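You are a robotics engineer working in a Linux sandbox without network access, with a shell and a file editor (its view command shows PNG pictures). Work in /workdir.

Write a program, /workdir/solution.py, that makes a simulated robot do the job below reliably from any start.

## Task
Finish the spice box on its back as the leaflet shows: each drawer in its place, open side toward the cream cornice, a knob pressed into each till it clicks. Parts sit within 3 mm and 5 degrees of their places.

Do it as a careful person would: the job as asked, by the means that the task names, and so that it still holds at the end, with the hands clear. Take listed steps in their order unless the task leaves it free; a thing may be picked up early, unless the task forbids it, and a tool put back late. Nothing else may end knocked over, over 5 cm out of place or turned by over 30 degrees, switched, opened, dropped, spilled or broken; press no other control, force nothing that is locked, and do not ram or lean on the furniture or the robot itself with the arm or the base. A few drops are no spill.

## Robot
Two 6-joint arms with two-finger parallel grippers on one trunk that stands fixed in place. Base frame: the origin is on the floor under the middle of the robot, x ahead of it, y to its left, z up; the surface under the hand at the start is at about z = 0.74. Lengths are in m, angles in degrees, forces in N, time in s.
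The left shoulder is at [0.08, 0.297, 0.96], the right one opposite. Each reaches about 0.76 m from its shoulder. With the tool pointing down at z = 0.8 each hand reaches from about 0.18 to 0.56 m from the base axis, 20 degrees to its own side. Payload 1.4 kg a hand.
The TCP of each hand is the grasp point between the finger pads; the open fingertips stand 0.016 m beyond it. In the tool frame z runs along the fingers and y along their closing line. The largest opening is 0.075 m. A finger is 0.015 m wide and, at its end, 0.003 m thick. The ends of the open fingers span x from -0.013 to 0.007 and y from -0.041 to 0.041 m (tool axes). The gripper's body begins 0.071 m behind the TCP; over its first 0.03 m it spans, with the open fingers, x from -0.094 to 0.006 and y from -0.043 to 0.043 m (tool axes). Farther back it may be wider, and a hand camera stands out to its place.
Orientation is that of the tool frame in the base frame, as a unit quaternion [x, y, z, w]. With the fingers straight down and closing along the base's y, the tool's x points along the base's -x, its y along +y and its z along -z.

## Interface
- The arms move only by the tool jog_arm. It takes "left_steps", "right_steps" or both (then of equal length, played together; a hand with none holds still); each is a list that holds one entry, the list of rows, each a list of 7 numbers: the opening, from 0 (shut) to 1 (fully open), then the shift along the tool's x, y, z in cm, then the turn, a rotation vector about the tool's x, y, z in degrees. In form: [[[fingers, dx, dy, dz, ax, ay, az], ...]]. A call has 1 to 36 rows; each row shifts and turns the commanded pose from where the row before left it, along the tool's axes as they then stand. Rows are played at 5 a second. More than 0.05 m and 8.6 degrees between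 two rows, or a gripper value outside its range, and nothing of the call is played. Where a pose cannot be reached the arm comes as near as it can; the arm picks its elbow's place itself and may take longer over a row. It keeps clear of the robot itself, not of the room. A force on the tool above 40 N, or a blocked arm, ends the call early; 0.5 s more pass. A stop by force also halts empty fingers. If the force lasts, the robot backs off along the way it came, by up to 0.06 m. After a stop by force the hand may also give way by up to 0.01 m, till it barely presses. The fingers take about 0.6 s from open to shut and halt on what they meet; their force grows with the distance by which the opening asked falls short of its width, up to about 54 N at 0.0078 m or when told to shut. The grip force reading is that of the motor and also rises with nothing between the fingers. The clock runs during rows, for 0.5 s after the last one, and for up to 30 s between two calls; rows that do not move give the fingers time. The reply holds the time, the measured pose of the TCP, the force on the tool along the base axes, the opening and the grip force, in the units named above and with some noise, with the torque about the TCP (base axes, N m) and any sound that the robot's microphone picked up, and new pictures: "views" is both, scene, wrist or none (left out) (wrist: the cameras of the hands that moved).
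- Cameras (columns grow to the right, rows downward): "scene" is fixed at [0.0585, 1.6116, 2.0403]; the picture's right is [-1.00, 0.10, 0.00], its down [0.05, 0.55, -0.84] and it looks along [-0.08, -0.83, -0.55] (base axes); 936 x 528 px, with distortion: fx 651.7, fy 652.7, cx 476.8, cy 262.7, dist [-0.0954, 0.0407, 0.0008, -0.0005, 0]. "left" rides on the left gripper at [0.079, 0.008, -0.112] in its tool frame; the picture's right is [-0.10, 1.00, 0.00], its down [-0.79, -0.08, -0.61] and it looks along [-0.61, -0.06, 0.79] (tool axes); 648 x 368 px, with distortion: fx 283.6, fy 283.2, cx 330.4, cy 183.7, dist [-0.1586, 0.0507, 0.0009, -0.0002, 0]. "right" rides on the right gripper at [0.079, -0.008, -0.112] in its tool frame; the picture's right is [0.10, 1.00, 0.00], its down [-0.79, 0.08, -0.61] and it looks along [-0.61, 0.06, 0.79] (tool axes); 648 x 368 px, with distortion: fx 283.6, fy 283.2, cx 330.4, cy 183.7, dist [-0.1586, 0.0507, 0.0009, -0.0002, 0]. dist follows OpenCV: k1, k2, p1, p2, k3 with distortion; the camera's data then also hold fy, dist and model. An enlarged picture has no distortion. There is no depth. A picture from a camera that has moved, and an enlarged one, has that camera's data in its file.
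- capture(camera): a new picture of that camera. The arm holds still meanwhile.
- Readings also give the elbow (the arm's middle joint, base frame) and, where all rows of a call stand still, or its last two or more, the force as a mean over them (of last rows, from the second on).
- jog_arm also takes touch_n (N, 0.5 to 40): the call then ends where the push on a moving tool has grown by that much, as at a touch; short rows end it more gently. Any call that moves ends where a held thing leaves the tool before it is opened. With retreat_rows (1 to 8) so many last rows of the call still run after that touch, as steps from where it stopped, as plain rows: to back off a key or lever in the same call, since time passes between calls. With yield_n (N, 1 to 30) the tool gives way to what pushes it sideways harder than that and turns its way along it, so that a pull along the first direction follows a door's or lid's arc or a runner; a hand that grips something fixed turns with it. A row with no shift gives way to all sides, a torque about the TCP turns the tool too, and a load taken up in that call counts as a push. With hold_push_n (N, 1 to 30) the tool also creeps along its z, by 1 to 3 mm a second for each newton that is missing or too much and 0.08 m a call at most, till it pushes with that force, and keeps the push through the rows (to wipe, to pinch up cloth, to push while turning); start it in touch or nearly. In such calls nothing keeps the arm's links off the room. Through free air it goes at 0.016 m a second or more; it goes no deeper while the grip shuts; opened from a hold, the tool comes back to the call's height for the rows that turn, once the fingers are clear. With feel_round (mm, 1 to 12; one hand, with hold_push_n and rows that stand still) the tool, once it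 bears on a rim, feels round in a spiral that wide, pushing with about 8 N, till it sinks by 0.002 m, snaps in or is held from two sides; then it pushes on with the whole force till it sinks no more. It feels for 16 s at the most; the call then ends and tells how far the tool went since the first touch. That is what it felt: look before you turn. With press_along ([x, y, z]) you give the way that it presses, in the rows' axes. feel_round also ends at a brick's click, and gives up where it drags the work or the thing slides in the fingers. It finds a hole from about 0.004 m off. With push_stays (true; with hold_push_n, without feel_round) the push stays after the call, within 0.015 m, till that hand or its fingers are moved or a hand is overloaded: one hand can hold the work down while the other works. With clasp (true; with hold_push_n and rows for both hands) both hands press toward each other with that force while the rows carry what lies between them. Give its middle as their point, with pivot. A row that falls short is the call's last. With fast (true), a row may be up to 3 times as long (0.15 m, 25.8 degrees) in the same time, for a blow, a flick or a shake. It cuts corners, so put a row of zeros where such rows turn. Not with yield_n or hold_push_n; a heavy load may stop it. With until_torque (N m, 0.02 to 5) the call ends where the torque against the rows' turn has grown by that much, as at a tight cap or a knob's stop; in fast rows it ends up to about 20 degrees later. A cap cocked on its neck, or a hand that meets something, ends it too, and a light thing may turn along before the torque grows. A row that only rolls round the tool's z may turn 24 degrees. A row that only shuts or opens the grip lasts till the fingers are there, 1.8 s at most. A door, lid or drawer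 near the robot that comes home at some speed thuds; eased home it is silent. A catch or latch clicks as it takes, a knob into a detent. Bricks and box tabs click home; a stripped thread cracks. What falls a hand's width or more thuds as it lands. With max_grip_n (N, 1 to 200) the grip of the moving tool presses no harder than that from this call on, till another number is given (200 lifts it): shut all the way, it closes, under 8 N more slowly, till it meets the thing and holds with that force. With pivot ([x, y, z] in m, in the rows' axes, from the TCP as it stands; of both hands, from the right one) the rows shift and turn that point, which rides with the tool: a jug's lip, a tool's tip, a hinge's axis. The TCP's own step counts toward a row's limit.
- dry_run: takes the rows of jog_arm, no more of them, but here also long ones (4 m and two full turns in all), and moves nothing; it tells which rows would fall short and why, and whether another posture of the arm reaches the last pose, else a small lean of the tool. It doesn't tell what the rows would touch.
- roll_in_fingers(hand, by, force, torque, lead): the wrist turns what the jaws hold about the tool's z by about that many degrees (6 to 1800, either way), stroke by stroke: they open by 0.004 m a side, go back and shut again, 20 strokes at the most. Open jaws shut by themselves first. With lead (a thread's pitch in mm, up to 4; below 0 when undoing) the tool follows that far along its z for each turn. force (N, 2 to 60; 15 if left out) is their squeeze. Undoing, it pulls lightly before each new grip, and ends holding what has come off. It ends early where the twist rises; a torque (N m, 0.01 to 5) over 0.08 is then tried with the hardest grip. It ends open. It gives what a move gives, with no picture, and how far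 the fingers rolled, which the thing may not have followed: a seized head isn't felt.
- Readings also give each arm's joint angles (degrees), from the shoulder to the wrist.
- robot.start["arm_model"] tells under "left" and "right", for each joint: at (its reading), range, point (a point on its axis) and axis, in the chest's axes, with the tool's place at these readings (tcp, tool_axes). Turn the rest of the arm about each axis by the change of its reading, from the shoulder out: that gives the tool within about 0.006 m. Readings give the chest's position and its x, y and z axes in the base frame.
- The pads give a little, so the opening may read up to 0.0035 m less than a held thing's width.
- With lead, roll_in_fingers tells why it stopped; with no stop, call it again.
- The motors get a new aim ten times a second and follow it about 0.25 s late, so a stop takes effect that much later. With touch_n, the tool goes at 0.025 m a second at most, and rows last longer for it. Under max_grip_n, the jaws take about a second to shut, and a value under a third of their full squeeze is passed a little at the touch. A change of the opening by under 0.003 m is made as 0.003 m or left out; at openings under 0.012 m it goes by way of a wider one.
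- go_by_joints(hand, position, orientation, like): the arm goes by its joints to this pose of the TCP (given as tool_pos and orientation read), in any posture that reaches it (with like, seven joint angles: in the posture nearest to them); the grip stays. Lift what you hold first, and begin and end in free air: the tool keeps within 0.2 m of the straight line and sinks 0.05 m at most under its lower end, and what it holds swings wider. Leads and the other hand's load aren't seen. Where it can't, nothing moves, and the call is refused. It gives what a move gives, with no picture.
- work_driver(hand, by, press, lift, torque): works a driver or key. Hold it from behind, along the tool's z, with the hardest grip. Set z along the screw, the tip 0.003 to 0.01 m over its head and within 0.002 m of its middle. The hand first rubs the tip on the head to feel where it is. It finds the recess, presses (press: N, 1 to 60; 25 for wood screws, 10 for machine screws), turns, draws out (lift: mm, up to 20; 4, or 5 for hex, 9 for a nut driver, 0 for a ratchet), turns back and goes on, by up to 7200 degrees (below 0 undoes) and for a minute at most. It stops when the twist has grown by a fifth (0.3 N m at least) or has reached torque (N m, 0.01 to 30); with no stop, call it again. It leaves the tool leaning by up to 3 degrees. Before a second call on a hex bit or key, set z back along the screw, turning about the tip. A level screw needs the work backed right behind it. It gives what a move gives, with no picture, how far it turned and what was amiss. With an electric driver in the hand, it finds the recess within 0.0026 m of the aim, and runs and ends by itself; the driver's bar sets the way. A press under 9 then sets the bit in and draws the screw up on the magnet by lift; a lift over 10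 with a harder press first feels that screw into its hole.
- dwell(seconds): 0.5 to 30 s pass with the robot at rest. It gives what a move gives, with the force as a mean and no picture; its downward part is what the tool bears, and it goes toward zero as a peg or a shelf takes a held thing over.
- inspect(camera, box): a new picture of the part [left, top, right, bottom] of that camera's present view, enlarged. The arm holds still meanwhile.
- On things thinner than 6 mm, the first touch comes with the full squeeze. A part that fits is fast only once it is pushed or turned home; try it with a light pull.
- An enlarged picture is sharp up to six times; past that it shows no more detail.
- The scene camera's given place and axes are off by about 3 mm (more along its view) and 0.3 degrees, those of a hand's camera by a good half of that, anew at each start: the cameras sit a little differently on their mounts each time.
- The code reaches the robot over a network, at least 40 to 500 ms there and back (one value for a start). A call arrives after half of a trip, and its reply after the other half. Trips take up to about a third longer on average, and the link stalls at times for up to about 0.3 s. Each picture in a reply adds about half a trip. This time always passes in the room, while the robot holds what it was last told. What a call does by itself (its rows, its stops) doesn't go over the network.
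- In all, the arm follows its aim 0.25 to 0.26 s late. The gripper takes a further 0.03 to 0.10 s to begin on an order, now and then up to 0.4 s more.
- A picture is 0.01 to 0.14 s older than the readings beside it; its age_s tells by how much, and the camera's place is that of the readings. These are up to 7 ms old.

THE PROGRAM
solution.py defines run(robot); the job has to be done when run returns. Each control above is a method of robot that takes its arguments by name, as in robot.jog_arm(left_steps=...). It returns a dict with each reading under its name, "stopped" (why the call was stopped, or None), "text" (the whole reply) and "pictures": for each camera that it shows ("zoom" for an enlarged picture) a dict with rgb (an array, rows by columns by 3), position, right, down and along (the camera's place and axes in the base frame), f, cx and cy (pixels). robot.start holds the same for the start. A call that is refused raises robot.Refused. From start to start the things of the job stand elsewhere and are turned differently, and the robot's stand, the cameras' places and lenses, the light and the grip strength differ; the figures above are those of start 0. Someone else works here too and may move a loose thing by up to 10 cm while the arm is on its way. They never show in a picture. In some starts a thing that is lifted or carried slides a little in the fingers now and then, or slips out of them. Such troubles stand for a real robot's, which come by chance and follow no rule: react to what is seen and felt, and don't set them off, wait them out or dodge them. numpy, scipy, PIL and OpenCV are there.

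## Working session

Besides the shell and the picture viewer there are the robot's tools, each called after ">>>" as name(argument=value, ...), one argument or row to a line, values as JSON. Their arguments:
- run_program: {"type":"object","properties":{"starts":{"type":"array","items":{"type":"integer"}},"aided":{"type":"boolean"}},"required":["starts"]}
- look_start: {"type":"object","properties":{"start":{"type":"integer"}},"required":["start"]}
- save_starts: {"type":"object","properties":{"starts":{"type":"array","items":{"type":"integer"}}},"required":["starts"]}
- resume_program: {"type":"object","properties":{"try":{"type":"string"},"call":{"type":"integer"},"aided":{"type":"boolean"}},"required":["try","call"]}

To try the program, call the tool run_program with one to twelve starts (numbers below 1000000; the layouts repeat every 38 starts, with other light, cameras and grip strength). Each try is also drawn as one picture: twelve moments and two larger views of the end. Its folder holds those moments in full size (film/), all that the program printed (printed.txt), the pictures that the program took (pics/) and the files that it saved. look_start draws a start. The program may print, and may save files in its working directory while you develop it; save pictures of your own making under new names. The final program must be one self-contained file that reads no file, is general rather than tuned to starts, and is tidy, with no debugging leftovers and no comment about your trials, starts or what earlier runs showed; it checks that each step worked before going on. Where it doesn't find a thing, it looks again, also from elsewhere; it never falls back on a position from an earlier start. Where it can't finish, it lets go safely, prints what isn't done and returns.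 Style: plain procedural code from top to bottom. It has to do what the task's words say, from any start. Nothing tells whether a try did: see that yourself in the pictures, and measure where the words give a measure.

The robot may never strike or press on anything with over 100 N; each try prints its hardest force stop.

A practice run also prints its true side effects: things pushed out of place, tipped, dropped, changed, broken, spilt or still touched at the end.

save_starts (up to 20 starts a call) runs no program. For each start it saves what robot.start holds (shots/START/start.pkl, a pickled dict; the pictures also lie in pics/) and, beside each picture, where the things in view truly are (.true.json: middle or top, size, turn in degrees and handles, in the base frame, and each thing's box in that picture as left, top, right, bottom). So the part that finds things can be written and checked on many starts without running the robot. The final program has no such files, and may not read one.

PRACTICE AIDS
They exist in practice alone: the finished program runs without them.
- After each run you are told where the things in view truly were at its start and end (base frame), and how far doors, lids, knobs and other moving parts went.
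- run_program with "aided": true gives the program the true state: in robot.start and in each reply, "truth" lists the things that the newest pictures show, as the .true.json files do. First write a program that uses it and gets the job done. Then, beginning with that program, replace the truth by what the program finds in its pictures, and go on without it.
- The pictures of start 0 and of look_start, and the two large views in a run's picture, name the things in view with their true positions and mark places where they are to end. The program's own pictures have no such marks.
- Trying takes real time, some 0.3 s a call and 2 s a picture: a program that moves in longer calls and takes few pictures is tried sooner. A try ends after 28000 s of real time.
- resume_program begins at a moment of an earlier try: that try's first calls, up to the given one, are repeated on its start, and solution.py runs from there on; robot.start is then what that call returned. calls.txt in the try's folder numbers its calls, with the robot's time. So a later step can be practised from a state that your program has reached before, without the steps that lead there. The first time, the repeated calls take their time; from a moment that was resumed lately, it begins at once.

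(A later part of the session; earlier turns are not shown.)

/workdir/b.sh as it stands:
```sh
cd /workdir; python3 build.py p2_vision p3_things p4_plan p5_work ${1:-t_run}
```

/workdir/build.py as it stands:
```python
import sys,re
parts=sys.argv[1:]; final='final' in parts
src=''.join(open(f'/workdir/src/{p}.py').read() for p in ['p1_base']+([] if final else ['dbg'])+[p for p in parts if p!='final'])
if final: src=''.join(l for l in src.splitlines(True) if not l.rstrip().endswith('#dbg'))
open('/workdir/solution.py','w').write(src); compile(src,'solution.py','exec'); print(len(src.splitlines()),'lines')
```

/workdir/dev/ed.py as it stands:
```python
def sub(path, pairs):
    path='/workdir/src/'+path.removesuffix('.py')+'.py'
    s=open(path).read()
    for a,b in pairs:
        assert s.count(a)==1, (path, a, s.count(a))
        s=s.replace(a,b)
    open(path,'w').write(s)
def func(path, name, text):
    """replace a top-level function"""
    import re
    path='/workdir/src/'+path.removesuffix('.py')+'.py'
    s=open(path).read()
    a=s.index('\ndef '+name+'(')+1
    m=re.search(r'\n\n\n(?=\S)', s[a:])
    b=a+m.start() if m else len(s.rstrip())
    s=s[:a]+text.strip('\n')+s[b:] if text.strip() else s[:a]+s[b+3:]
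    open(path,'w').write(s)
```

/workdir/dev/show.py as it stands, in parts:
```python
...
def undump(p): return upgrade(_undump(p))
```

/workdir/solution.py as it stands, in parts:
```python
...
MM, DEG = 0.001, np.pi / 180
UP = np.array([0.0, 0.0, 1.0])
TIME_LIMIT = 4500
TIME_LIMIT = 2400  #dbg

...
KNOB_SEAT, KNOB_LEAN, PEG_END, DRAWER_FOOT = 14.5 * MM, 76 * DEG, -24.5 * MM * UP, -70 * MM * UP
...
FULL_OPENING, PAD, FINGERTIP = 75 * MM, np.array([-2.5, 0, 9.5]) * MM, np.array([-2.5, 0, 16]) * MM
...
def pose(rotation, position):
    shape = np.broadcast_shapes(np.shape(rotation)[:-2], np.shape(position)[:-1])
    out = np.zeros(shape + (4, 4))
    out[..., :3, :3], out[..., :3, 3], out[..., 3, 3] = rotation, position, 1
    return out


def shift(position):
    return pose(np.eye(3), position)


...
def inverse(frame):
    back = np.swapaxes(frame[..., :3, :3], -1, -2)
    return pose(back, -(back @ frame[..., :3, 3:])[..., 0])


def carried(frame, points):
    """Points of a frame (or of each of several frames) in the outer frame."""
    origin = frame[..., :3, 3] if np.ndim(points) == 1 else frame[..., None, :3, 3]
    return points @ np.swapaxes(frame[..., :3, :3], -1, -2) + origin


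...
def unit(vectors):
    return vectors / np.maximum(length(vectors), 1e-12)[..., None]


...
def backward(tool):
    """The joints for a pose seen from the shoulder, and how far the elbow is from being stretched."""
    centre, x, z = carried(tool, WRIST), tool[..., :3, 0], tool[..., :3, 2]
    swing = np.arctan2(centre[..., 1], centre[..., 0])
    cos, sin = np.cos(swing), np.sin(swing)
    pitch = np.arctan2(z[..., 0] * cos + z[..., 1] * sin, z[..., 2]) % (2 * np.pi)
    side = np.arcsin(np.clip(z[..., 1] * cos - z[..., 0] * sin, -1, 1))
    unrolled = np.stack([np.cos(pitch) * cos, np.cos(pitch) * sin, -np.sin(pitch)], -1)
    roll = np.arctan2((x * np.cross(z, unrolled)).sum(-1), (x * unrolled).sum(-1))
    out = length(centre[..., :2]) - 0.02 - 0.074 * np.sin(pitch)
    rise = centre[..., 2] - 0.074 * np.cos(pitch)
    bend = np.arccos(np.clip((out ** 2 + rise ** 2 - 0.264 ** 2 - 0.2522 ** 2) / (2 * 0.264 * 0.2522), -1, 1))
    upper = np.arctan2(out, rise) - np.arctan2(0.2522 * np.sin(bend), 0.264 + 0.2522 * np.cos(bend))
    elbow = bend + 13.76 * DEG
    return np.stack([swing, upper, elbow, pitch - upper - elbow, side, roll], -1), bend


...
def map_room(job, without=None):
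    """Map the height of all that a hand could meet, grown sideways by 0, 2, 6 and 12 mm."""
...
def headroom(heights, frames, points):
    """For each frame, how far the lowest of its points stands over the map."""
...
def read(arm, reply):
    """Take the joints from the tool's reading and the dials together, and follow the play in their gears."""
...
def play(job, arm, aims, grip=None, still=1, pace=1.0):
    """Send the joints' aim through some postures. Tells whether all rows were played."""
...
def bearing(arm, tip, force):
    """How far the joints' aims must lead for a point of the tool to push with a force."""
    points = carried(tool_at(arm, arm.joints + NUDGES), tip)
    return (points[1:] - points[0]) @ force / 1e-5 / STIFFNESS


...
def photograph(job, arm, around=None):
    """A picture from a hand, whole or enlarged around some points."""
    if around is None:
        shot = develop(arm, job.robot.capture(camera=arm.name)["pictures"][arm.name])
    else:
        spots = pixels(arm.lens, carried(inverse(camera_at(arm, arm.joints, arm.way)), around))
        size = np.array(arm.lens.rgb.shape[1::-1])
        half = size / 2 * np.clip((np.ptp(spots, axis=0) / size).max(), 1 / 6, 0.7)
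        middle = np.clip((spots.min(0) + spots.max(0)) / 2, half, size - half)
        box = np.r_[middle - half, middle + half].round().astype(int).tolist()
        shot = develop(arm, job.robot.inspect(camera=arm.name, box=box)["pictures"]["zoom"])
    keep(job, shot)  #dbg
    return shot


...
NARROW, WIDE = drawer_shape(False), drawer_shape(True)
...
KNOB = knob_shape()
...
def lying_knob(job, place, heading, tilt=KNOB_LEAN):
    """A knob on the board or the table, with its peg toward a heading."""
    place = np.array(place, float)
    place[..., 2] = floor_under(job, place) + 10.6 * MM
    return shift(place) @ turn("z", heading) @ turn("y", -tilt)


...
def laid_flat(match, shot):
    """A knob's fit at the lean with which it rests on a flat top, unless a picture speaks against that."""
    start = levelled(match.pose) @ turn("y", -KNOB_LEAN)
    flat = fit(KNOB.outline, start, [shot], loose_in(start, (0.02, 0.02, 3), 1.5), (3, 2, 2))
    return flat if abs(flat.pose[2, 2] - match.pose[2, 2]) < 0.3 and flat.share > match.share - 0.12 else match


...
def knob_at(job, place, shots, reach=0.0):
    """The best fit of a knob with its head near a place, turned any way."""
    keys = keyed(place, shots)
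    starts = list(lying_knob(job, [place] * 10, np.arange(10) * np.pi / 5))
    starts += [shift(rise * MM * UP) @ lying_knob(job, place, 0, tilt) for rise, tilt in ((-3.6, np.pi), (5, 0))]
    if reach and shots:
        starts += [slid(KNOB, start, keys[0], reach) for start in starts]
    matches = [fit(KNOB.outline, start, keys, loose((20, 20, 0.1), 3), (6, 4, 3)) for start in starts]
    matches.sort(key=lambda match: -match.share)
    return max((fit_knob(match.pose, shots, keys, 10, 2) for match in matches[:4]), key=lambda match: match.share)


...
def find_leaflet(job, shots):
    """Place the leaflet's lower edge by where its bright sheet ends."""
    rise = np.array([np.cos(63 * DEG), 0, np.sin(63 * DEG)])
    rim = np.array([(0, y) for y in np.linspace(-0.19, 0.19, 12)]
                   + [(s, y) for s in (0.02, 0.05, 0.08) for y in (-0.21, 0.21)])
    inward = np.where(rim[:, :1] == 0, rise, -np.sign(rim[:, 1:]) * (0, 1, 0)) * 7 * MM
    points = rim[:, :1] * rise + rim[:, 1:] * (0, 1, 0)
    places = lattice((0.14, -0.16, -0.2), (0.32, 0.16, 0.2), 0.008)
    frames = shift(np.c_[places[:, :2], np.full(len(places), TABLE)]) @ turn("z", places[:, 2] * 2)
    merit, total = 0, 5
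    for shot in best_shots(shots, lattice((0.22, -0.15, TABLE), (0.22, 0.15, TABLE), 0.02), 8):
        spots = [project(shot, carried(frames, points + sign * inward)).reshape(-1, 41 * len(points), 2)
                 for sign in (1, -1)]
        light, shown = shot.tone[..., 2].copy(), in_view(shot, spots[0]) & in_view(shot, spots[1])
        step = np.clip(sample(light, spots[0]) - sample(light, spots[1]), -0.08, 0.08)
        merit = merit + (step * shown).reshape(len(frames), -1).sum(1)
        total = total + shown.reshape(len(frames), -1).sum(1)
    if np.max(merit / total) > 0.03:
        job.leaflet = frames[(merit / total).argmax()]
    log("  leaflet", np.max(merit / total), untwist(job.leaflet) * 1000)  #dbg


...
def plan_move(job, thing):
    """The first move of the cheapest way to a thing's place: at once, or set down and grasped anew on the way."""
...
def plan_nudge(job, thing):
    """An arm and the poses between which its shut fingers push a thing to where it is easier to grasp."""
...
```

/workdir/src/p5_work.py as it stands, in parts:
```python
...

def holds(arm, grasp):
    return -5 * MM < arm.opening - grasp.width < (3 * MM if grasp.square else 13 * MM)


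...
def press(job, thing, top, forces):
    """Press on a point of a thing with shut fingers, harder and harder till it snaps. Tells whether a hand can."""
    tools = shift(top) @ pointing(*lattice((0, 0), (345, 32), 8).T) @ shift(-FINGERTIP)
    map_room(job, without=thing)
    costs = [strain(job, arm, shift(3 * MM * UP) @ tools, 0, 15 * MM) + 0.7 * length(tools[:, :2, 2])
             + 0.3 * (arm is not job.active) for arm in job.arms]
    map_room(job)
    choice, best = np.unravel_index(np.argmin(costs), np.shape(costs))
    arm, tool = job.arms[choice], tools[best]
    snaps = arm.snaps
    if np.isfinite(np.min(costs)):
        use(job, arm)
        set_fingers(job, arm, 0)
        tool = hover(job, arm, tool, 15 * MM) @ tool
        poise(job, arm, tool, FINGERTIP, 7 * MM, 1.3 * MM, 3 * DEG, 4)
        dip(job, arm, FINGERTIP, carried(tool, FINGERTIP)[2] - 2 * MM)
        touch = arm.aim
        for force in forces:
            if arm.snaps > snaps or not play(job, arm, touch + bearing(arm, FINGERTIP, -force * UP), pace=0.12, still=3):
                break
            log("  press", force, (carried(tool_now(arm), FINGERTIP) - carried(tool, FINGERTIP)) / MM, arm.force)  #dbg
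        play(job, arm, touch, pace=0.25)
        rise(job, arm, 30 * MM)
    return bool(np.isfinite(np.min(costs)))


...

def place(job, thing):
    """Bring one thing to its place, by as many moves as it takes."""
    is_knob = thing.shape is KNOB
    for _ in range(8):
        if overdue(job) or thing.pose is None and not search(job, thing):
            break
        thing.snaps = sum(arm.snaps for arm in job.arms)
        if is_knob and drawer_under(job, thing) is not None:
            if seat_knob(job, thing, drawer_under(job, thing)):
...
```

View /workdir/v/a.png

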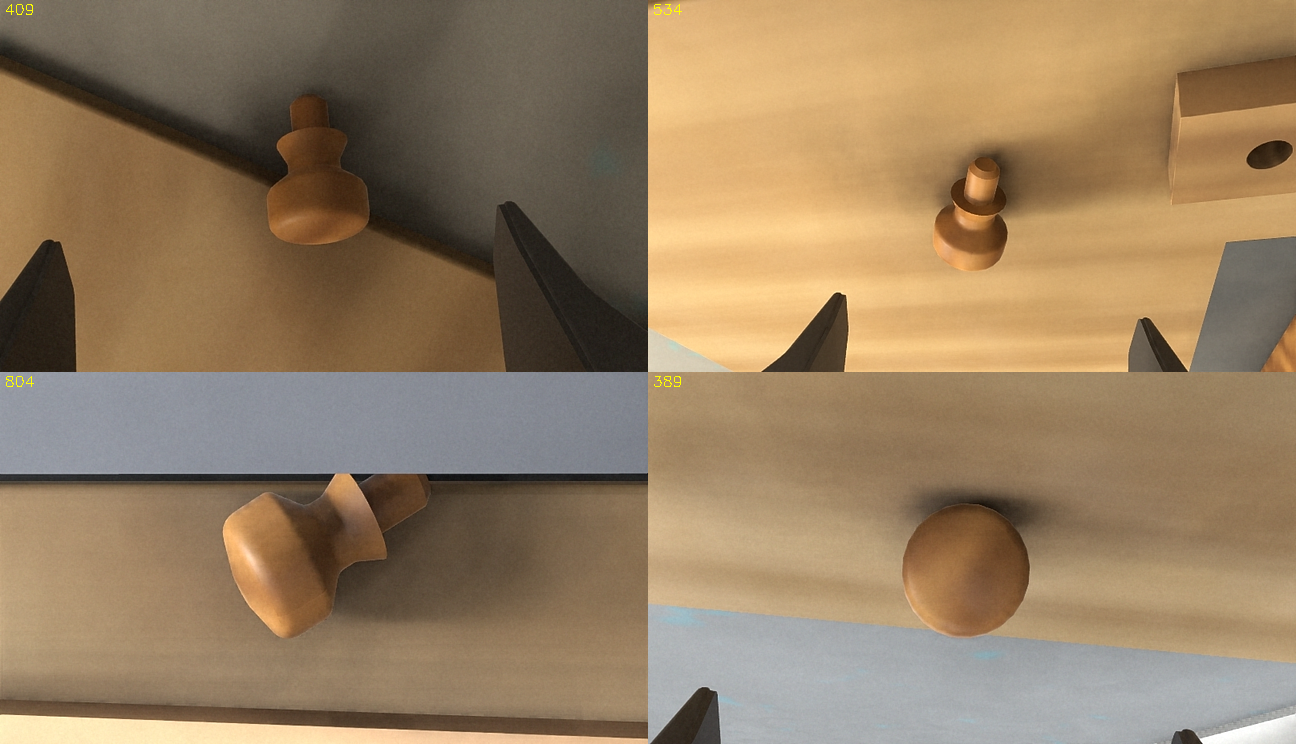

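```bash
cd /workdir; f() { awk -v a=$2 -v b=$3 '{n=substr($1,2,length($1)-2)+0; if (n>=a && n<=b) print}' runs/026_start$1/log.txt | grep -v "settle\|DUMP" | sed 's/  */ /g' | cut -c1-170; }; f 7 510 544; echo; f 24 802 834; echo; f 5 205 300 | grep -v "spot\|anchor"
```

```text
[510] see knob zoom 3.2 hits 78 share 1.00 [-0.4 -0.14 -0.01 -0.66 2.26 0.71] [26.84 84.76 15.21]
[510] RESULT knob True 1443.3
[510] MOVE knob right cost 2.57 to None [-103.74 67.42 -65.03] [-123.74 -219.31 -65.4 ] tilt 35.0 34.0 False 1443.3
[512] see knob zoom 3.0 hits 115 share 0.85 [ 0.21 -1.01 0.01 -1.26 -0.77 -0.69] [-103.24 68.09 -66.42]
[523] take True 22.9 [-0.15 0.13 -0.01 -0.38 0.37 -1.27]
[524] tight route 0.044454535320401195 -0.009454535320401192
[534] see knob zoom 2.0 hits 36 share 0.51 [-149.97 3.85 -50.44 -4.58 -3.06 6.24] [-118.8 -223.13 -68.34]
[534] LOST knob
[536] anchor right hits 198 share 0.81 [ 0.36 -0.09 0.53 -1.41 4.47 0.92]
[536] BOX MOVED [-0. 0. -0.53 1.37 -4.49 -0. ]
[538] anchor right hits 139 share 0.79 [ 0.09 -0.02 -0.01 -0.5 -0.92 -0.5 ]
[540] anchor right hits 100 share 0.72 [ 0. 0.08 -0.07 -0.21 -0.97 -0.32]
[540] spot [-128. -222. -66.] 0.128 0.62 250 [-126.15 -224.48 -63.11] [ 0.88 -0.4 0.27]
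[540] spot [-180. 72. -66.] 0.127 0.75 203 [-181.84 72.76 -64.88] [-0.84 -0.54 -0.09]
[540] spot [-176. 108. -66.] 0.119 0.78 105 [-174.97 109.77 -64.84] [-0.27 -0.92 0.28]
[540] spot [-158. 180. -66.] 0.065 0.67 68 [-154.29 180.38 -64.19] [ 0.78 -0.59 0.19]
[540] spot [ 46.5 101.5 10. ] 0.100 0.59 166 [28.88 83.86 14.16] [-0.16 -0.04 -0.99]
[540] spot [ 28.5 -85.5 10. ] 0.100 0.36 29 [ 28.48 -87.69 7.69] [-0.23 0.79 0.57]
[540] spot [ 6.5 -103.5 10. ] 0.100 0.46 66 [ 1.27 -93.24 8. ] [-0.15 0.9 0.41]
[540] MOVE knob right cost 1.00 to green [-126.15 -224.48 -63.11] [ 27.5 -27.5 14.5] tilt 30.0 44.0 True 1542.3
[542] see knob zoom 3.3 hits 130 share 0.94 [-0.32 -2.01 -0. -2.81 0.92 1.1 ] [-124.86 -226.07 -65.51]

[802] see knob zoom 3.1 hits 80 share 0.98 [-0.41 -0.39 0. -1.5 0.85 -0.5 ] [-29. 74.18 14. ]
[802] RESULT knob True 1998.4
[802] MOVE knob right cost 3.48 to None [-184.08 -95.88 -65.06] [ -94.44 -304.62 -65.4 ] tilt 5.0 6.0 False 1998.4
[804] see knob zoom 4.6 hits 12 share 0.29 [-149.63 -1.18 -40.34 -0.32 -0.84 1.4 ] [-182.61 -96.65 -64.99]
[804] LOST knob
[806] anchor right hits 187 share 0.68 [-0.02 0.06 0.12 -0.43 -0.2 -0.62]
[808] anchor right hits 144 share 0.78 [ 0.07 -0.01 0.09 0.33 0.84 0.13]
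[810] anchor right hits 247 share 0.74 [ 0.14 0.2 0.14 -0.65 0.14 -0.35]
[812] anchor right hits 69 share 0.88 [ 0.12 -0.06 0.02 0.56 0.6 0.34]
[812] spot [-186. -90. -66.] 0.144 0.80 282 [-184.77 -95.15 -66.6 ] [ 0.5 -0.83 0.25]
[812] spot [-128. 72. -66.] 0.075 0.36 138 [-131.55 72.99 -60.85] [0.06 0.78 0.62]
[812] spot [-128. 12. -66.] 0.075 0.40 141 [-136.26 14.97 -66.17] [ 0.8 -0.02 0.6 ]
[812] spot [-128. 46. -66.] 0.069 0.38 118 [-138.43 49.76 -69.85] [-0.11 -0.89 0.44]
[812] spot [ 28.5 101.5 10. ] 0.100 0.85 155 [26.77 82.4 14.98] [ 0. -0.01 1. ]
[812] spot [30.5 46.5 10. ] 0.100 0.84 151 [27.08 27.77 15.34] [-0. 0.02 1. ]
[812] spot [ 28.5 -18.5 10. ] 0.100 0.89 149 [ 27.23 -27.43 15.45] [0.01 0.04 1. ]
[812] spot [ 28.5 -77.5 10. ] 0.100 0.69 139 [ 26.63 -84.56 17.08] [-0. -0.03 1. ]
[812] spot [ 6.5 -103.5 10. ] 0.100 0.39 121 [ 9.74 -96.02 5. ] [-0.99 0.12 0.02]
[812] spot [-32.5 95.33 10. ] 0.100 0.85 172 [-28.22 74.53 14.39] [-0.01 0.06 1. ]
[812] spot [-28.5 -67.33 10. ] 0.100 0.88 176 [-27.8 -73.74 14.92] [ 0.01 -0.01 1. ]
[812] MOVE knob right cost 3.71 to None [-184.77 -95.15 -66.6 ] [ -94.44 -249.23 -65.4 ] tilt 6.0 6.0 False 2024.2
[814] see knob zoom 4.1 hits 60 share 0.94 [ 0.16 1.17 0. 2.66 -0.61 -0.05] [-184.61 -94.23 -64.03]
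[823] take True 23.599999999999998 [ 0.09 0.11 -0.24 0.3 -0.73 -0.96]
[832] see knob zoom 1.9 hits 116 share 0.84 [ 3.48 0.6 -0.04 0.02 -2.46 0.11] [ -99.24 -248.15 -65.35]
[832] MOVE knob right cost 1.25 to orange [ -99.24 -248.15 -65.35] [-27.5 0. 14.5] tilt 30.0 45.0 True 2091.6
[834] see knob zoom 3.7 hits 133 share 0.96 [ 0.12 -0.35 -0. -0.56 0.74 0.76] [ -98.48 -249.01 -65.7 ]

[207] see yellow zoom 1.2 hits 57 share 0.85 [ 0.08 -0.44 0.85 0.26 0.16 0.12] [-142.53 214.13 -53.16]
[207] MOVE yellow right cost 1.81 to yellow [-142.53 214.13 -53.16] [ 27.5 -82.5 25. ] tilt 49.0 40.0 True 498.7
[208] tight route 0.026372480988502506 0.008627519011497498
[210] see yellow zoom 1.9 hits 84 share 0.72 [-0.44 0.29 -0.68 0.3 0.62 -0.54] [-142.93 214.6 -53.79]
[220] take True 45.4 [ 0.04 0.01 -0.18 -2.24 -1.4 -0.52]
[221] tight route 0.03177069624885917 0.003229303751140833
[222] ! right stopped in row 6 (right hand): the held thing left the tool; the commanded pose is now the measured one stopped in row 6 (right hand): the held thing left t
[231] in cell share 0.79 60 even 0.10 unlike 0.59 [ 0.07 -0.48 4.8 ]
[234] in cell share 0.75 57 even 0.12 unlike 0.54 [-0.95 0.51 3.78]
[236] find_box right [(320, 0.84), (330, 0.84), (334, 0.83), (79, 0.23), (77, 0.22), (74, 0.18)]
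[239] in cell share 0.72 55 even 0.16 unlike 0.56 [0.67 0.48 0.07]
[246] found yellow 0.37 [-113.31 234.42 -39.34] tint [0.02 0.6 ]
[248] see yellow zoom 2.0 hits 110 share 0.71 [-0.29 -0.2 1.15 -3.04 -1.74 -2.87] [-110.76 236.47 -7.18]
[248] sides yellow [ 1.17 -0.66 0. 0. ]
[248] MOVE yellow right cost 2.32 to None [-110.76 236.47 -7.18] [-122.22 -249.23 -6. ] tilt 14.0 14.0 True 594.4
[251] see yellow zoom 2.5 hits 75 share 0.84 [-0.12 -0.15 0.43 2.92 2.63 -0.7 ] [-113.42 233.59 -7.91]
[259] take True 45.1 [ 0.24 0.13 1.27 0.52 0.14 -1.16]
[263] held yellow zoom 1.8 hits 75 share 0.77 of 1 [ 0.63 0.06 0.49 -1.07 -0.35 1.91]
[269] see yellow zoom 1.4 hits 82 share 0.79 [ 0.39 0.03 -0.35 0.77 -0.01 -1.73] [-124.93 -247.5 -7.73]
[269] MOVE yellow right cost 1.05 to yellow [-124.93 -247.5 -7.73] [ 27.5 -82.5 20. ] tilt 0.0 0.0 True 657.6
[271] see yellow zoom 1.8 hits 81 share 0.70 [ 0.05 -0.26 -0.19 0.67 -0.33 0.03] [-124.46 -248.08 -7.7 ]
[277] take True 45.1 [ 0.16 -0.09 -0.04 -0.01 0.05 -1.09]
[281] held yellow zoom 2.1 hits 75 share 0.77 of 1 [-0.3 -0. 0.29 -0.59 0.27 1.06]
[284] dipped [ 1.51 3.83 -5.09]
[286] lowered [-1 -1 0] -8 [0.08 0.2 0.11] [-1.44 -0.75 1.65] [-3.1 0.7 -0.3]
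[287] lowered [-1 -1 0] -18 [-0.03 -0.06 0. ] [-1.27 -1.25 1.37] [1.4 0.6 2.7]
[288] lowered [-1 -1 0] -34 [ 0.22 -0.44 -0.19] [1.24 1.55 2.32] [-0.6 0.3 1.4]
[289] lowered [-1 -1 0] -50.0 [ 0.15 -0.55 0.02] [1.05 0.49 2.42] [-0.3 0.3 0.7]
[294] in cell share 0.89 68 even 0.02 unlike 0.11 [ 0.34 0.21 -1.16]
[294] RESULT yellow True 706.3
[296] see purple zoom 2.2 hits 93 share 0.69 [ 0.58 -0.04 -0.32 -0.46 -0.04 -0.7 ] [ -9.55 -212. -6.75]
[296] sides purple [1.14 0. ]
[296] MOVE purple right cost 1.25 to purple [ -9.55 -212. -6.75] [-27.5 73.33 16. ] tilt 13.0 14.0 True 710.2
[298] see purple zoom 1.6 hits 4 share 0.05 [-0.2 -0.14 -8.2 6.89 -2.35 0.79] [ -10.19 -204.75 -5.91]
[298] LOST purple
```

```bash
cd /workdir/dev; python3 - <<'E'
from ed import *
sub('p3_things',[("""    return flat if abs(flat.pose[2, 2] - match.pose[2, 2]) < 0.3 and flat.share > match.share - 0.12 else match""",
"""    end_on = unit(carried(inverse(start), shot.pose[:3, 3]))[2] > 0.9
    suits = abs(start[2, 2] - match.pose[2, 2]) < 0.32 and (end_on or flat.share > match.share - 0.12)
    return flat if suits else match""")])
E
cd ..; bash b.sh p6_run; cd dev; python3 tflat.py; cat > tonbox.py <<'E'
from show import *
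import solution, time
solution.log=lambda *a:None
rng=np.random.default_rng(int(sys.argv[1])); mode=sys.argv[2]
for st,d in ((0,'d394'),(19,'d372'),(5,'d439'),(3,'d357')):
    job=undump(f'../runs/026_start{st}/{d}.pkl')
    for trial in range(5):
        for dr in job.drawers: dr.knob=None
        n=rng.integers(0,7); order=sorted(job.drawers,key=lambda d:(d.shape is WIDE)+rng.uniform(0,.9))
        for k in job.knobs: k.pose=None; k.failed=[]
        for dr,k in zip(order[:n],job.knobs[1:]): dr.knob=k; k.pose=shift(KNOB_SEAT*UP)@dr.pose
        k=job.knobs[0]
        while True:
            p=np.r_[rng.uniform(-.048,.048),rng.uniform(-.105,.105),0] if 'box' in mode else np.r_[rng.uniform(-.18,.12),rng.uniform(-.35,.35),0]
            k.pose=lying_knob(job,p,rng.uniform(0,6.28)) if 'down' not in mode else shift(-3.6*MM*UP)@lying_knob(job,p,0,np.pi)
            map_room(job,without=k)
            if headroom(job.heights[0],k.pose[None],KNOB.skin)[0]>-1.5*MM: break
        t=time.time(); m=plan_move(job,k); s=f'{m.cost:.2f} {m.drawer and m.drawer.name}' if m else 'NONE'
        if m is None:
            pn=plan_nudge(job,k); s+=' nudge '+('NONE' if pn is None else str((carried(pn[1][1],FINGERTIP)-carried(pn[1][0],FINGERTIP))/MM))
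        print(st,n,k.pose[:3,3]/MM,k.pose[:3,2],s,f'{time.time()-t:.0f}s',flush=True)
E
(python3 tonbox.py 0 box > /tmp/o1.txt 2>&1 &  python3 tonbox.py 1 down > /tmp/o2.txt 2>&1; wait); cat /tmp/o1.txt /tmp/o2.txt
```

```text
2287 lines
_start18 751 [76.   66.79 66.79  0.86  0.86 18.21  0.  ]
6_start7 409 [ 48.    98.63  98.63   0.52   0.52 119.8    0.  ]
130 free rms 5.216135710535545 0.6709729601652228 flat 4.514746269954118 [0.85 0.83] 1.5713445873321614
0 5 [ 4.19 91.37 10.6 ] [-0.39  0.89  0.24] 2.87 None 4s
0 4 [-19.23 -16.24  10.6 ] [-0.95 -0.17  0.24] 1.31 cream 4s
0 0 [14.44 39.57 10.6 ] [ 0.74 -0.62  0.24] 1.91 yellow 4s
0 0 [-13.65  15.02  10.6 ] [ 0.42 -0.87  0.24] 1.38 yellow 3s
0 5 [ 27.56 -54.73  10.6 ] [-0.69  0.68  0.24] 2.94 None 3s
19 4 [ -9.16 -63.31  10.6 ] [-0.82 -0.52  0.24] 1.27 cream 5s
19 4 [ -0.01 -15.7   10.6 ] [0.71 0.66 0.24] 2.77 None 7s
19 4 [-8.19 49.24 10.6 ] [0.24 0.94 0.24] 1.33 orange 6s
19 6 [ 10.98 -99.04  10.6 ] [0.19 0.95 0.24] 2.66 None 5s
19 6 [-14.95 -14.64  10.6 ] [-0.95  0.21  0.24] 1.31 orange 4s
5 0 [ 5.19 65.04 10.6 ] [0.9  0.36 0.24] 1.56 teal 4s
5 3 [-8.98 86.09 10.6 ] [-0.94 -0.26  0.24] 1.06 green 5s
5 4 [-6.74 -2.34 10.6 ] [-0.96  0.15  0.24] 1.29 orange 4s
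5 5 [ 34.63 -53.1   10.6 ] [-0.61 -0.75  0.24] 3.02 None 7s
5 0 [ 2.5   4.92 10.6 ] [-0.82 -0.51  0.24] 1.03 yellow 6s
3 4 [-30.    36.23  10.6 ] [-0.33 -0.91  0.24] 1.30 cream 5s
3 4 [-41.96  47.43  10.6 ] [-0.83 -0.51  0.24] 1.28 cream 5s
3 4 [-40.94 -90.23  10.6 ] [-0.66  0.71  0.24] 1.30 purple 3s
3 4 [-29.07  64.71  10.6 ] [ 0.97 -0.07  0.24] 2.20 purple 4s
3 4 [47.43 59.05 10.6 ] [ 0.97 -0.09  0.24] 2.73 None 5s
0 3 [ -15.12 -330.71  -69.  ] [-0.  0. -1.] NONE nudge [-46.19  19.13   0.  ] 5s
0 3 [ -59.07 -207.58  -69.  ] [-0.  0. -1.] NONE nudge [-50.   0.   0.] 4s
0 3 [ -96.93 -237.54  -69.  ] [-0.  0. -1.] NONE nudge [-35.36 -35.36   0.  ] 5s
0 1 [ -42.2  -306.36  -69.  ] [-0.  0. -1.] NONE nudge [-50.   0.   0.] 3s
0 3 [-135.62  223.74  -69.  ] [-0.  0. -1.] NONE nudge [19.13 46.19  0.  ] 8s
19 4 [ 78.39 263.58 -69.  ] [-0.  0. -1.] NONE nudge [-50.   0.   0.] 4s
19 2 [ 11.8  213.54 -69.  ] [-0.  0. -1.] NONE nudge [-35.36  35.36   0.  ] 7s
19 3 [ 22.04 293.36 -69.  ] [-0.  0. -1.] NONE nudge [-46.19 -19.13   0.  ] 8s
19 6 [  67.65 -234.84  -69.  ] [-0.  0. -1.] NONE nudge [-35.36 -35.36   0.  ] 6s
19 5 [ -53.64 -275.86  -69.  ] [-0.  0. -1.] NONE nudge [50.  0.  0.] 11s
5 2 [-121.11  347.3   -69.  ] [-0.  0. -1.] NONE nudge [ 35.36 -35.36   0.  ] 15s
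5 4 [ -4.04 237.78 -69.  ] [-0.  0. -1.] NONE nudge [-19.13  46.19   0.  ] 8s
5 4 [-86.09  53.69 -69.  ] [-0.  0. -1.] NONE nudge [ 0. 50.  0.] 3s
5 5 [ -29.89 -296.04  -69.  ] [-0.  0. -1.] NONE nudge [-46.19 -19.13   0.  ] 7s
5 0 [-135.29  325.48  -69.  ] [-0.  0. -1.] NONE nudge [50.  0.  0.] 13s
3 3 [-110.43  238.86  -69.  ] [-0.  0. -1.] NONE nudge [-46.19 -19.13   0.  ] 12s
3 4 [-119.64  341.75  -69.  ] [-0.  0. -1.] NONE nudge [ 19.13 -46.19   0.  ] 8s
3 2 [-31.93 330.12 -69.  ] [-0.  0. -1.] NONE nudge [-50.   0.   0.] 5s
3 5 [-101.36  244.33  -69.  ] [-0.  0. -1.] NONE nudge [-46.19 -19.13   0.  ] 12s
3 1 [-141.71 -194.25  -69.  ] [-0.  0. -1.] NONE nudge [-35.36 -35.36   0.  ] 10s
```

```bash
cd /workdir/dev; sed -n '1953p;2033p' ../solution.py; python3 - <<'E'
from ed import *
import re
sub('p1_base',[("""    rise = centre[..., 2] - 0.074 * np.cos(pitch)
    bend = np.arccos(np.clip((out ** 2 + rise ** 2 -""","""    high = centre[..., 2] - 0.074 * np.cos(pitch)
    bend = np.arccos(np.clip((out ** 2 + high ** 2 -"""),("np.arctan2(out, rise)","np.arctan2(out, high)"),
("TIME_LIMIT = 2400  #dbg","TIME_LIMIT = 2800  #dbg")])
sub('p2_vision',[("middle = np.clip((spots.min(0)","centre = np.clip((spots.min(0)"),("np.r_[middle - half, middle + half]","np.r_[centre - half, centre + half]")])
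sub('p3_things',[("shift(rise * MM * UP) @ lying_knob(job, place, 0, tilt) for rise, tilt in","shift(high * MM * UP) @ lying_knob(job, place, 0, tilt) for high, tilt in"),
("    rise = np.array([np.cos(63","    slope = np.array([np.cos(63"),("== 0, rise, -np","== 0, slope, -np"),("rim[:, :1] * rise +","rim[:, :1] * slope +")])
sub('p5_work',[("def place(job, thing):","def bring_home(job, thing):"),("def holds(arm, grasp):","def gripping(arm, grasp):"),
("""    \"\"\"A drawer's pose over its cell, leaning toward a lower corner that stands aside from the cell's; mm and degrees.\"\"\"""",
 """    \"\"\"A drawer's pose over its cell, leaning toward a lower corner that stands aside; in mm and degrees.\"\"\""""),
("""            if arm.snaps > snaps or not play(job, arm, touch + bearing(arm, FINGERTIP, -force * UP), pace=0.12, still=3):
""","""            pushing = touch + bearing(arm, FINGERTIP, -force * UP)
            if arm.snaps > snaps or not play(job, arm, pushing, pace=0.12, still=3):
""")])
s=open('/workdir/src/p5_work.py').read(); s=re.sub(r'\bholds\(arm,','gripping(arm,',s); open('/workdir/src/p5_work.py','w').write(s)
sub('p6_run',[("place(job, thing)","bring_home(job, thing)")])
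E
cd ..; bash b.sh p6_run; cd dev; python3 lint.py | grep -v "unused local"; grep -n "place(\|holds(" *.py | head; ls ../runs | sed 's/_start/ /' | awk '{a[$1]=a[$1]" "$2} END {for (k in a) print k, a[k]}' | sort | tail -12; sed -n 1,200p fuzz.py | head -30
```

```text
        touch = arm.aim
2288 lines
unused globals {'run', 'undump'}
long 516 150
ed.py:6:        s=s.replace(a,b)
hid.py:3:s=s.replace("run+'/ready.pkl'","run+'/d654.pkl'").replace("pics=[s.rgb for s in job.shots]","pics=[load_shot(run,745).rgb]")
hid.py:4:s=s.replace("try: S.run(rb)","try:\n    job.ready=False; S.study_box(job,job.active,2); job.ready=True; S.run(rb)").replace("rg(j,f,3000)","rg(j,f,30000)")
kin.py:57:        print(z,[(t,[round(x,2) for x in (lambda ok:(ok.min(),ok.max()) if len(ok) else (0,0))(np.array([x for x in np.arange(0.05,0.9,.01) if ik('left',tool([0.06+x,0.3,z],0,t))[1]>5*D]))]) for t in (-30,-15,0,15,30,40)].__repr__().replace('np.float64',''))
tbody.py:7:    if m: bad[[int(k)-1 for k in m[1].replace(',',' ').split()]]=True
thole4.py:9:    g=dict(vars(solution)); exec(src.replace('(-24.5, 2.7)]) * MM','(-24.5, 2.7)]) '+expr).replace('np.arange(6.85, -24.5','np.arange(6.85, -24.2'),g); K[name]=g['knob_shape']()
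015  1
016  1
017  1
018  1
019  1
020  1
021  1
022  1
023  10 13 19 2 3 5
024  19 5
025  0 18 19 24 3 4 5 7
026  0 18 19 24 3 4 5 7
import sys,os,pickle,glob,traceback,time
sys.path.insert(0,'/workdir')
import numpy as np, cv2
from scipy.spatial.transform import Rotation
import solution as S
from show import undump,load_shot
from types import SimpleNamespace as NS
seed=int(sys.argv[1]); run='../runs/'+sys.argv[2]; P=float(sys.argv[3]); rng=np.random.default_rng(seed); MM,DEG=S.MM,S.DEG
os.makedirs('/tmp/fz',exist_ok=True)
S.DBG.file=open(f'/tmp/fz/log{seed}.txt','w'); S.keep=lambda *a:None; S.dump=lambda *a:None; S.TIME_LIMIT=1e9
seen=set(); mon=sys.monitoring; mon.use_tool_id(3,'c')
def line(code,n):
    if code.co_filename.endswith('solution.py'): seen.add(n)
    return mon.DISABLE
mon.register_callback(3,mon.events.LINE,line); mon.set_events(3,mon.events.LINE)
job=undump(run+'/ready.pkl'); pics=[s.rgb for s in job.shots]; job.shots=[]
class Refused(Exception): pass
class Robot:
    Refused=Refused
    def __init__(s):
        s.q={a.name:a.joints.copy() for a in job.arms}; s.cmd={a.name:S.forward(a.aim) for a in job.arms}; s.w={a.name:0.075 for a in job.arms}; s.t=0; s.width=None; s.held={a.name:None for a in job.arms}
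    def reply(s,stopped=None,text=''):
        r=dict(time=s.t,stopped=stopped,text=text,pictures={})
        for a in job.arms:
            T=S.forward(s.q[a.name]); side=1 if a.name=='right' else -1; d=s.q[a.name]/DEG*(side,1,1,1,-side,side)+(0,0,0,0,90,0)
            r.update({a.name+'_tool_pos':(T[:3,3]+a.shoulder).tolist(),a.name+'_orientation':Rotation.from_matrix(T[:3,:3]).as_quat().tolist(),a.name+'_joint angles':[d[0],d[1],0,*d[2:]],a.name+'_gripper_width':s.w[a.name],a.name+'_ft_force':[0,0,0]})
        return r
    def jog_arm(s,**k):
        (key,(rows,)),=k.items(); n=key[:-6]; a=[a for a in job.arms if a.name==n][0]
        assert 1<=len(rows)<=36
```

```bash
cd /workdir && ls && ls src dev && wc -l solution.py && cat src/b.sh && cat dev/fuzz.py
```

```text
b.sh
build.py
dev
grid.py
mont.py
pics
runs
shots
solution.py
src
src_023
src_025
src_026
start0
v
dev:
__pycache__
ba0.pkl
ba0.py
ba1.pkl
ba1.py
ba2.pkl
ba2.py
ba3.py
cov.py
dimk.py
dimk2.py
dims.py
ed.py
err0.pkl
err0.py
err1.py
err2.py
err3.py
fing0.py
fuzz.py
g0.py
grip0.py
hid.py
kin.py
kin0.py
lint.py
log.txt
pegs.py
pegs2.py
pegs3.py
plan.py
rnd.py
show.py
steps.py
steps2.py
t0.py
t1.py
t2.py
t3.py
t4.py
t5.py
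tb3.py
tb4.py
tbeam.py
tbeam2.py
tbody.py
tbody2.py
te.py
tfar.py
tflat.py
th.py
th2.py
th3.py
th4.py
th5.py
thole.py
thole2.py
thole3.py
thole4.py
tk1.py
tn2.py
tnone.py
tonbox.py
tplan.py
trl.py
ttr.py
v1.py
v2.py
v3.py
vis0.py

src:
dbg.py
p1_base.py
p2_vision.py
p3_things.py
p4_plan.py
p5_work.py
p6_run.py
t_feel.py
t_ilc.py
t_knob.py
t_meas.py
t_probe.py
t_res.py
t_run.py
t_step.py
t_survey.py
t_tilt.py
2288 solution.pycat: src/b.sh: No such file or directory
```

```bash
cd /workdir && cat b.sh build.py && cat dev/fuzz.py && wc -l src/*.py
```

```text
cd /workdir; python3 build.py p2_vision p3_things p4_plan p5_work ${1:-t_run}
import sys,re
parts=sys.argv[1:]; final='final' in parts
src=''.join(open(f'/workdir/src/{p}.py').read() for p in ['p1_base']+([] if final else ['dbg'])+[p for p in parts if p!='final'])
if final: src=''.join(l for l in src.splitlines(True) if not l.rstrip().endswith('#dbg'))
open('/workdir/solution.py','w').write(src); compile(src,'solution.py','exec'); print(len(src.splitlines()),'lines')
import sys,os,pickle,glob,traceback,time
sys.path.insert(0,'/workdir')
import numpy as np, cv2
from scipy.spatial.transform import Rotation
import solution as S
from show import undump,load_shot
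from types import SimpleNamespace as NS
seed=int(sys.argv[1]); run='../runs/'+sys.argv[2]; P=float(sys.argv[3]); rng=np.random.default_rng(seed); MM,DEG=S.MM,S.DEG
os.makedirs('/tmp/fz',exist_ok=True)
S.DBG.file=open(f'/tmp/fz/log{seed}.txt','w'); S.keep=lambda *a:None; S.dump=lambda *a:None; S.TIME_LIMIT=1e9
seen=set(); mon=sys.monitoring; mon.use_tool_id(3,'c')
def line(code,n):
    if code.co_filename.endswith('solution.py'): seen.add(n)
    return mon.DISABLE
mon.register_callback(3,mon.events.LINE,line); mon.set_events(3,mon.events.LINE)
job=undump(run+'/ready.pkl'); pics=[s.rgb for s in job.shots]; job.shots=[]
class Refused(Exception): pass
class Robot:
    Refused=Refused
    def __init__(s):
        s.q={a.name:a.joints.copy() for a in job.arms}; s.cmd={a.name:S.forward(a.aim) for a in job.arms}; s.w={a.name:0.075 for a in job.arms}; s.t=0; s.width=None; s.held={a.name:None for a in job.arms}
    def reply(s,stopped=None,text=''):
        r=dict(time=s.t,stopped=stopped,text=text,pictures={})
        for a in job.arms:
            T=S.forward(s.q[a.name]); side=1 if a.name=='right' else -1; d=s.q[a.name]/DEG*(side,1,1,1,-side,side)+(0,0,0,0,90,0)
            r.update({a.name+'_tool_pos':(T[:3,3]+a.shoulder).tolist(),a.name+'_orientation':Rotation.from_matrix(T[:3,:3]).as_quat().tolist(),a.name+'_joint angles':[d[0],d[1],0,*d[2:]],a.name+'_gripper_width':s.w[a.name],a.name+'_ft_force':[0,0,0]})
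        return r
    def jog_arm(s,**k):
        (key,(rows,)),=k.items(); n=key[:-6]; a=[a for a in job.arms if a.name==n][0]
        assert 1<=len(rows)<=36
        R=np.array(rows); assert np.isfinite(R).all()
        if (np.linalg.norm(R[:,1:4],axis=1)>5).any() or (np.linalg.norm(R[:,4:],axis=1)>8.6).any(): print('REFUSED'); raise Refused()
        if rng.random()<P/60: raise Refused()
        stuck=rng.random()<P/6; stop=None
        for r in R:
            s.cmd[n]=s.cmd[n]@S.twist(np.r_[r[4:]*DEG,r[1:4]*0.01]); aim=S.backward(s.cmd[n])[0]; s.t+=0.2
            lo,hi=S.trail(a,s.q[n],-1),S.trail(a,s.q[n],1); e=aim-s.q[n]
            if not stuck: s.q[n]=s.q[n]+np.where(e>hi,e-hi,np.where(e<lo,e-lo,0.008*e))
        g=R[-1,0]*0.075; text=''
        if g==0 and s.w[n]>0.02 and s.held[n] is None and s.width is not None:
            s.held[n]=s.width-0.001 if rng.random()>P/2 else None; s.width=None
        if s.held[n] is not None and g>s.held[n]: s.held[n]=None
        if s.held[n] is not None and rng.random()<P/25: s.held[n]=None; stop='the held thing left the tool'
        s.w[n]=s.held[n] or g
        if g==0 and s.held[n] is None and rng.random()<0.2: text='heard: snap'
        if rng.random()<P/60: stop='force'
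        return s.reply(stop,text)
    def go_by_joints(s,hand,position,orientation):
        a=[a for a in job.arms if a.name==hand][0]
        if rng.random()<P/3: raise Refused()
        s.cmd[hand]=S.pose(Rotation.from_quat(orientation).as_matrix(),np.array(position)-a.shoulder); return s.reply()
    def pic(s,n,box=None):
        a=[a for a in job.arms if a.name==n][0]; T=S.forward(s.q[n])@a.mount; L=a.lens
        p=dict(rgb=pics[rng.integers(len(pics))],position=T[:3,3]+a.shoulder+a.lens_bias,right=T[:3,0],down=T[:3,1],along=T[:3,2],f=L.focus[0],cx=L.centre[0],cy=L.centre[1])
        if box is None: p.update(fy=L.focus[1],dist=L.dist)
        else:
            assert 0<=box[0]<box[2]<=648 and 0<=box[1]<box[3]<=368,box
            z=648/(box[2]-box[0]); p.update(f=p['f']*z,cx=(p['cx']-box[0])*z,cy=(p['cy']-box[1])*z)
        return p
    def capture(s,camera): return dict(pictures={camera:s.pic(camera)})
    def inspect(s,camera,box): return dict(pictures={'zoom':s.pic(camera,box)})
rb=Robot(); job.robot=S.Counted.__new__(S.Counted); job.robot.r=rb; job.robot.Refused=Refused
fit0,take0,photo0=S.fit,S.take,S.photograph; state=NS(bad=False,moved=False)
def photograph(*a,**k):
    state.bad=rng.random()<P; state.moved=rng.random()<P/3; return photo0(*a,**k)
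def fit(outline,frame,shots,stiffness,reaches):
    m=fit0(outline,frame,shots,stiffness,reaches[:1])
    if m.hits==0 and not m.firmness.any(): return m
    m.pose=frame@S.twist(rng.normal(size=6)*np.r_[[0.03*DEG]*3,[0.1*MM]*3])
    if state.moved and outline is S.BOX: m.pose=m.pose@S.shift((0.003,0.002,0))
    m.share=0.2 if state.bad else rng.uniform(0.62,0.95); m.hits=int(m.share*(330 if outline in(S.BOX,S.BOX_AND_BOARD) else 110)); return m
def take(job,arm,thing,grasp):
    rb.width=grasp.width; r=take0(job,arm,thing,grasp); rb.width=None; return r
S.fit,S.take,S.photograph=fit,take,photograph
slid0=S.slid; S.slid=lambda sh,f,*a,**k:(slid0(sh,f,*a,**k),f)[1]
bs0=S.best_slide; S.best_slide=lambda *a:(bs0(*a)[0]*0,0)
fb0=S.find_box
def find_box(shot,outline,cameras):
    keep=shot.pose; r=fb0(shot,outline,cameras[::4]); shot.pose=S.shift((0.008*(rng.random()<0.5),0,0))@keep; return r
S.find_box=find_box
js0=S.judge_sides
def judge(job,d,shots):
    p,v=d.pose,d.votes.copy(); js0(job,d,shots); d.pose=p; d.votes=v; d.votes[0]+=0.7; d.votes[1:]-=0.4
S.judge_sides=judge
fc0=S.front_in_cell
def fc(*a):
    fc0(*a); return None if state.bad else 0.01 if rng.random()<P else 0.0
S.front_in_cell=fc
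fd0,fk0=S.find_drawers,S.find_knobs
def spot(shape):
    if shape is S.KNOB:
        pl=S.resting_places(job,shape,np.eye(4))[0]; p=pl[rng.integers(len(pl))]
        u=rng.random()
        if u<0.12: p=S.shift(p[:3,3])@S.turn('x',np.pi)
        elif u<0.25 and any(d.done for d in job.drawers): p=S.lying_knob(job,(0.0,0.03,0),1.0)
        return p
    f=[np.eye(4),S.turn('y',np.pi/2),S.turn('x',np.pi/2),S.turn('x',np.pi)][rng.integers(4)]
    pl=S.resting_places(job,shape,f)[0]; p=pl[-1-rng.integers(600)]
    return S.shift((p[0,3],p[1,3],-0.006))@S.UPSIDE_DOWN if rng.random()<0.2 else p
def fd(job,shots):
    lost=[d for d in job.drawers if d.pose is None]
    if rng.random()<0.1: fd0(job,shots)
    for d in lost:
        d.pose=spot(d.shape) if rng.random()>P else None; d.votes=np.zeros(len(d.shape.sides))
def fk(job,shots):
    lost=[d for d in job.knobs if d.pose is None]
    if rng.random()<0.2: fk0(job,shots)
    job.hunches=[spot(S.KNOB) for _ in range(2)]
    for d in lost: d.pose=spot(S.KNOB) if rng.random()>2*P else None
S.find_drawers,S.find_knobs=fd,fk
vp0=S.viewpoints; S.viewpoints=lambda *a,**k:vp0(*a,**k)[:0 if rng.random()<P/3 else None]
pm0=S.plan_move; rg=S.rough_grasps; S.rough_grasps=lambda j,f,c:rg(j,f,3000)
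skip=NS(n=0)
def pm(job,thing):
    if rng.random()<P/3: skip.n=2
    skip.n-=1
    return None if skip.n>=0 else pm0(job,thing)
S.plan_move=pm
S.get_ready=lambda robot:job; S.Counted=lambda r:r
for t in job.drawers+job.knobs:
    if t.pose is None: t.votes=np.zeros(4)
try: S.run(rb)
except Exception: traceback.print_exc()
pickle.dump(seen,open(f'/tmp/fz/cov{seed}.pkl','wb')); print('seed',seed,'done',S.DBG.calls)
    43 src/dbg.py
   507 src/p1_base.py
   360 src/p2_vision.py
   418 src/p3_things.py
   213 src/p4_plan.py
   718 src/p5_work.py
    29 src/p6_run.py
    26 src/t_feel.py
    33 src/t_ilc.py
    86 src/t_knob.py
    26 src/t_meas.py
    24 src/t_probe.py
    16 src/t_res.py
    14 src/t_run.py
    20 src/t_step.py
    30 src/t_survey.py
    42 src/t_tilt.py
  2605 total
```

```bash
cd /workdir && bash b.sh p6_run && cd dev && (timeout 500 python3 fuzz.py 1 026_start5 0.1 > /tmp/f1.txt 2>&1 &) ; cd /workdir/dev && timeout 500 python3 fuzz.py 2 026_start4 0.05 > /tmp/f2.txt 2>&1; sleep 5; tail -n 12 /tmp/f1.txt /tmp/f2.txt
```

```text
2288 lines
==> /tmp/f1.txt <==

==> /tmp/f2.txt <==
658 857.2000000000579 286 MB 95 s cpu
seed 2 done 658
```

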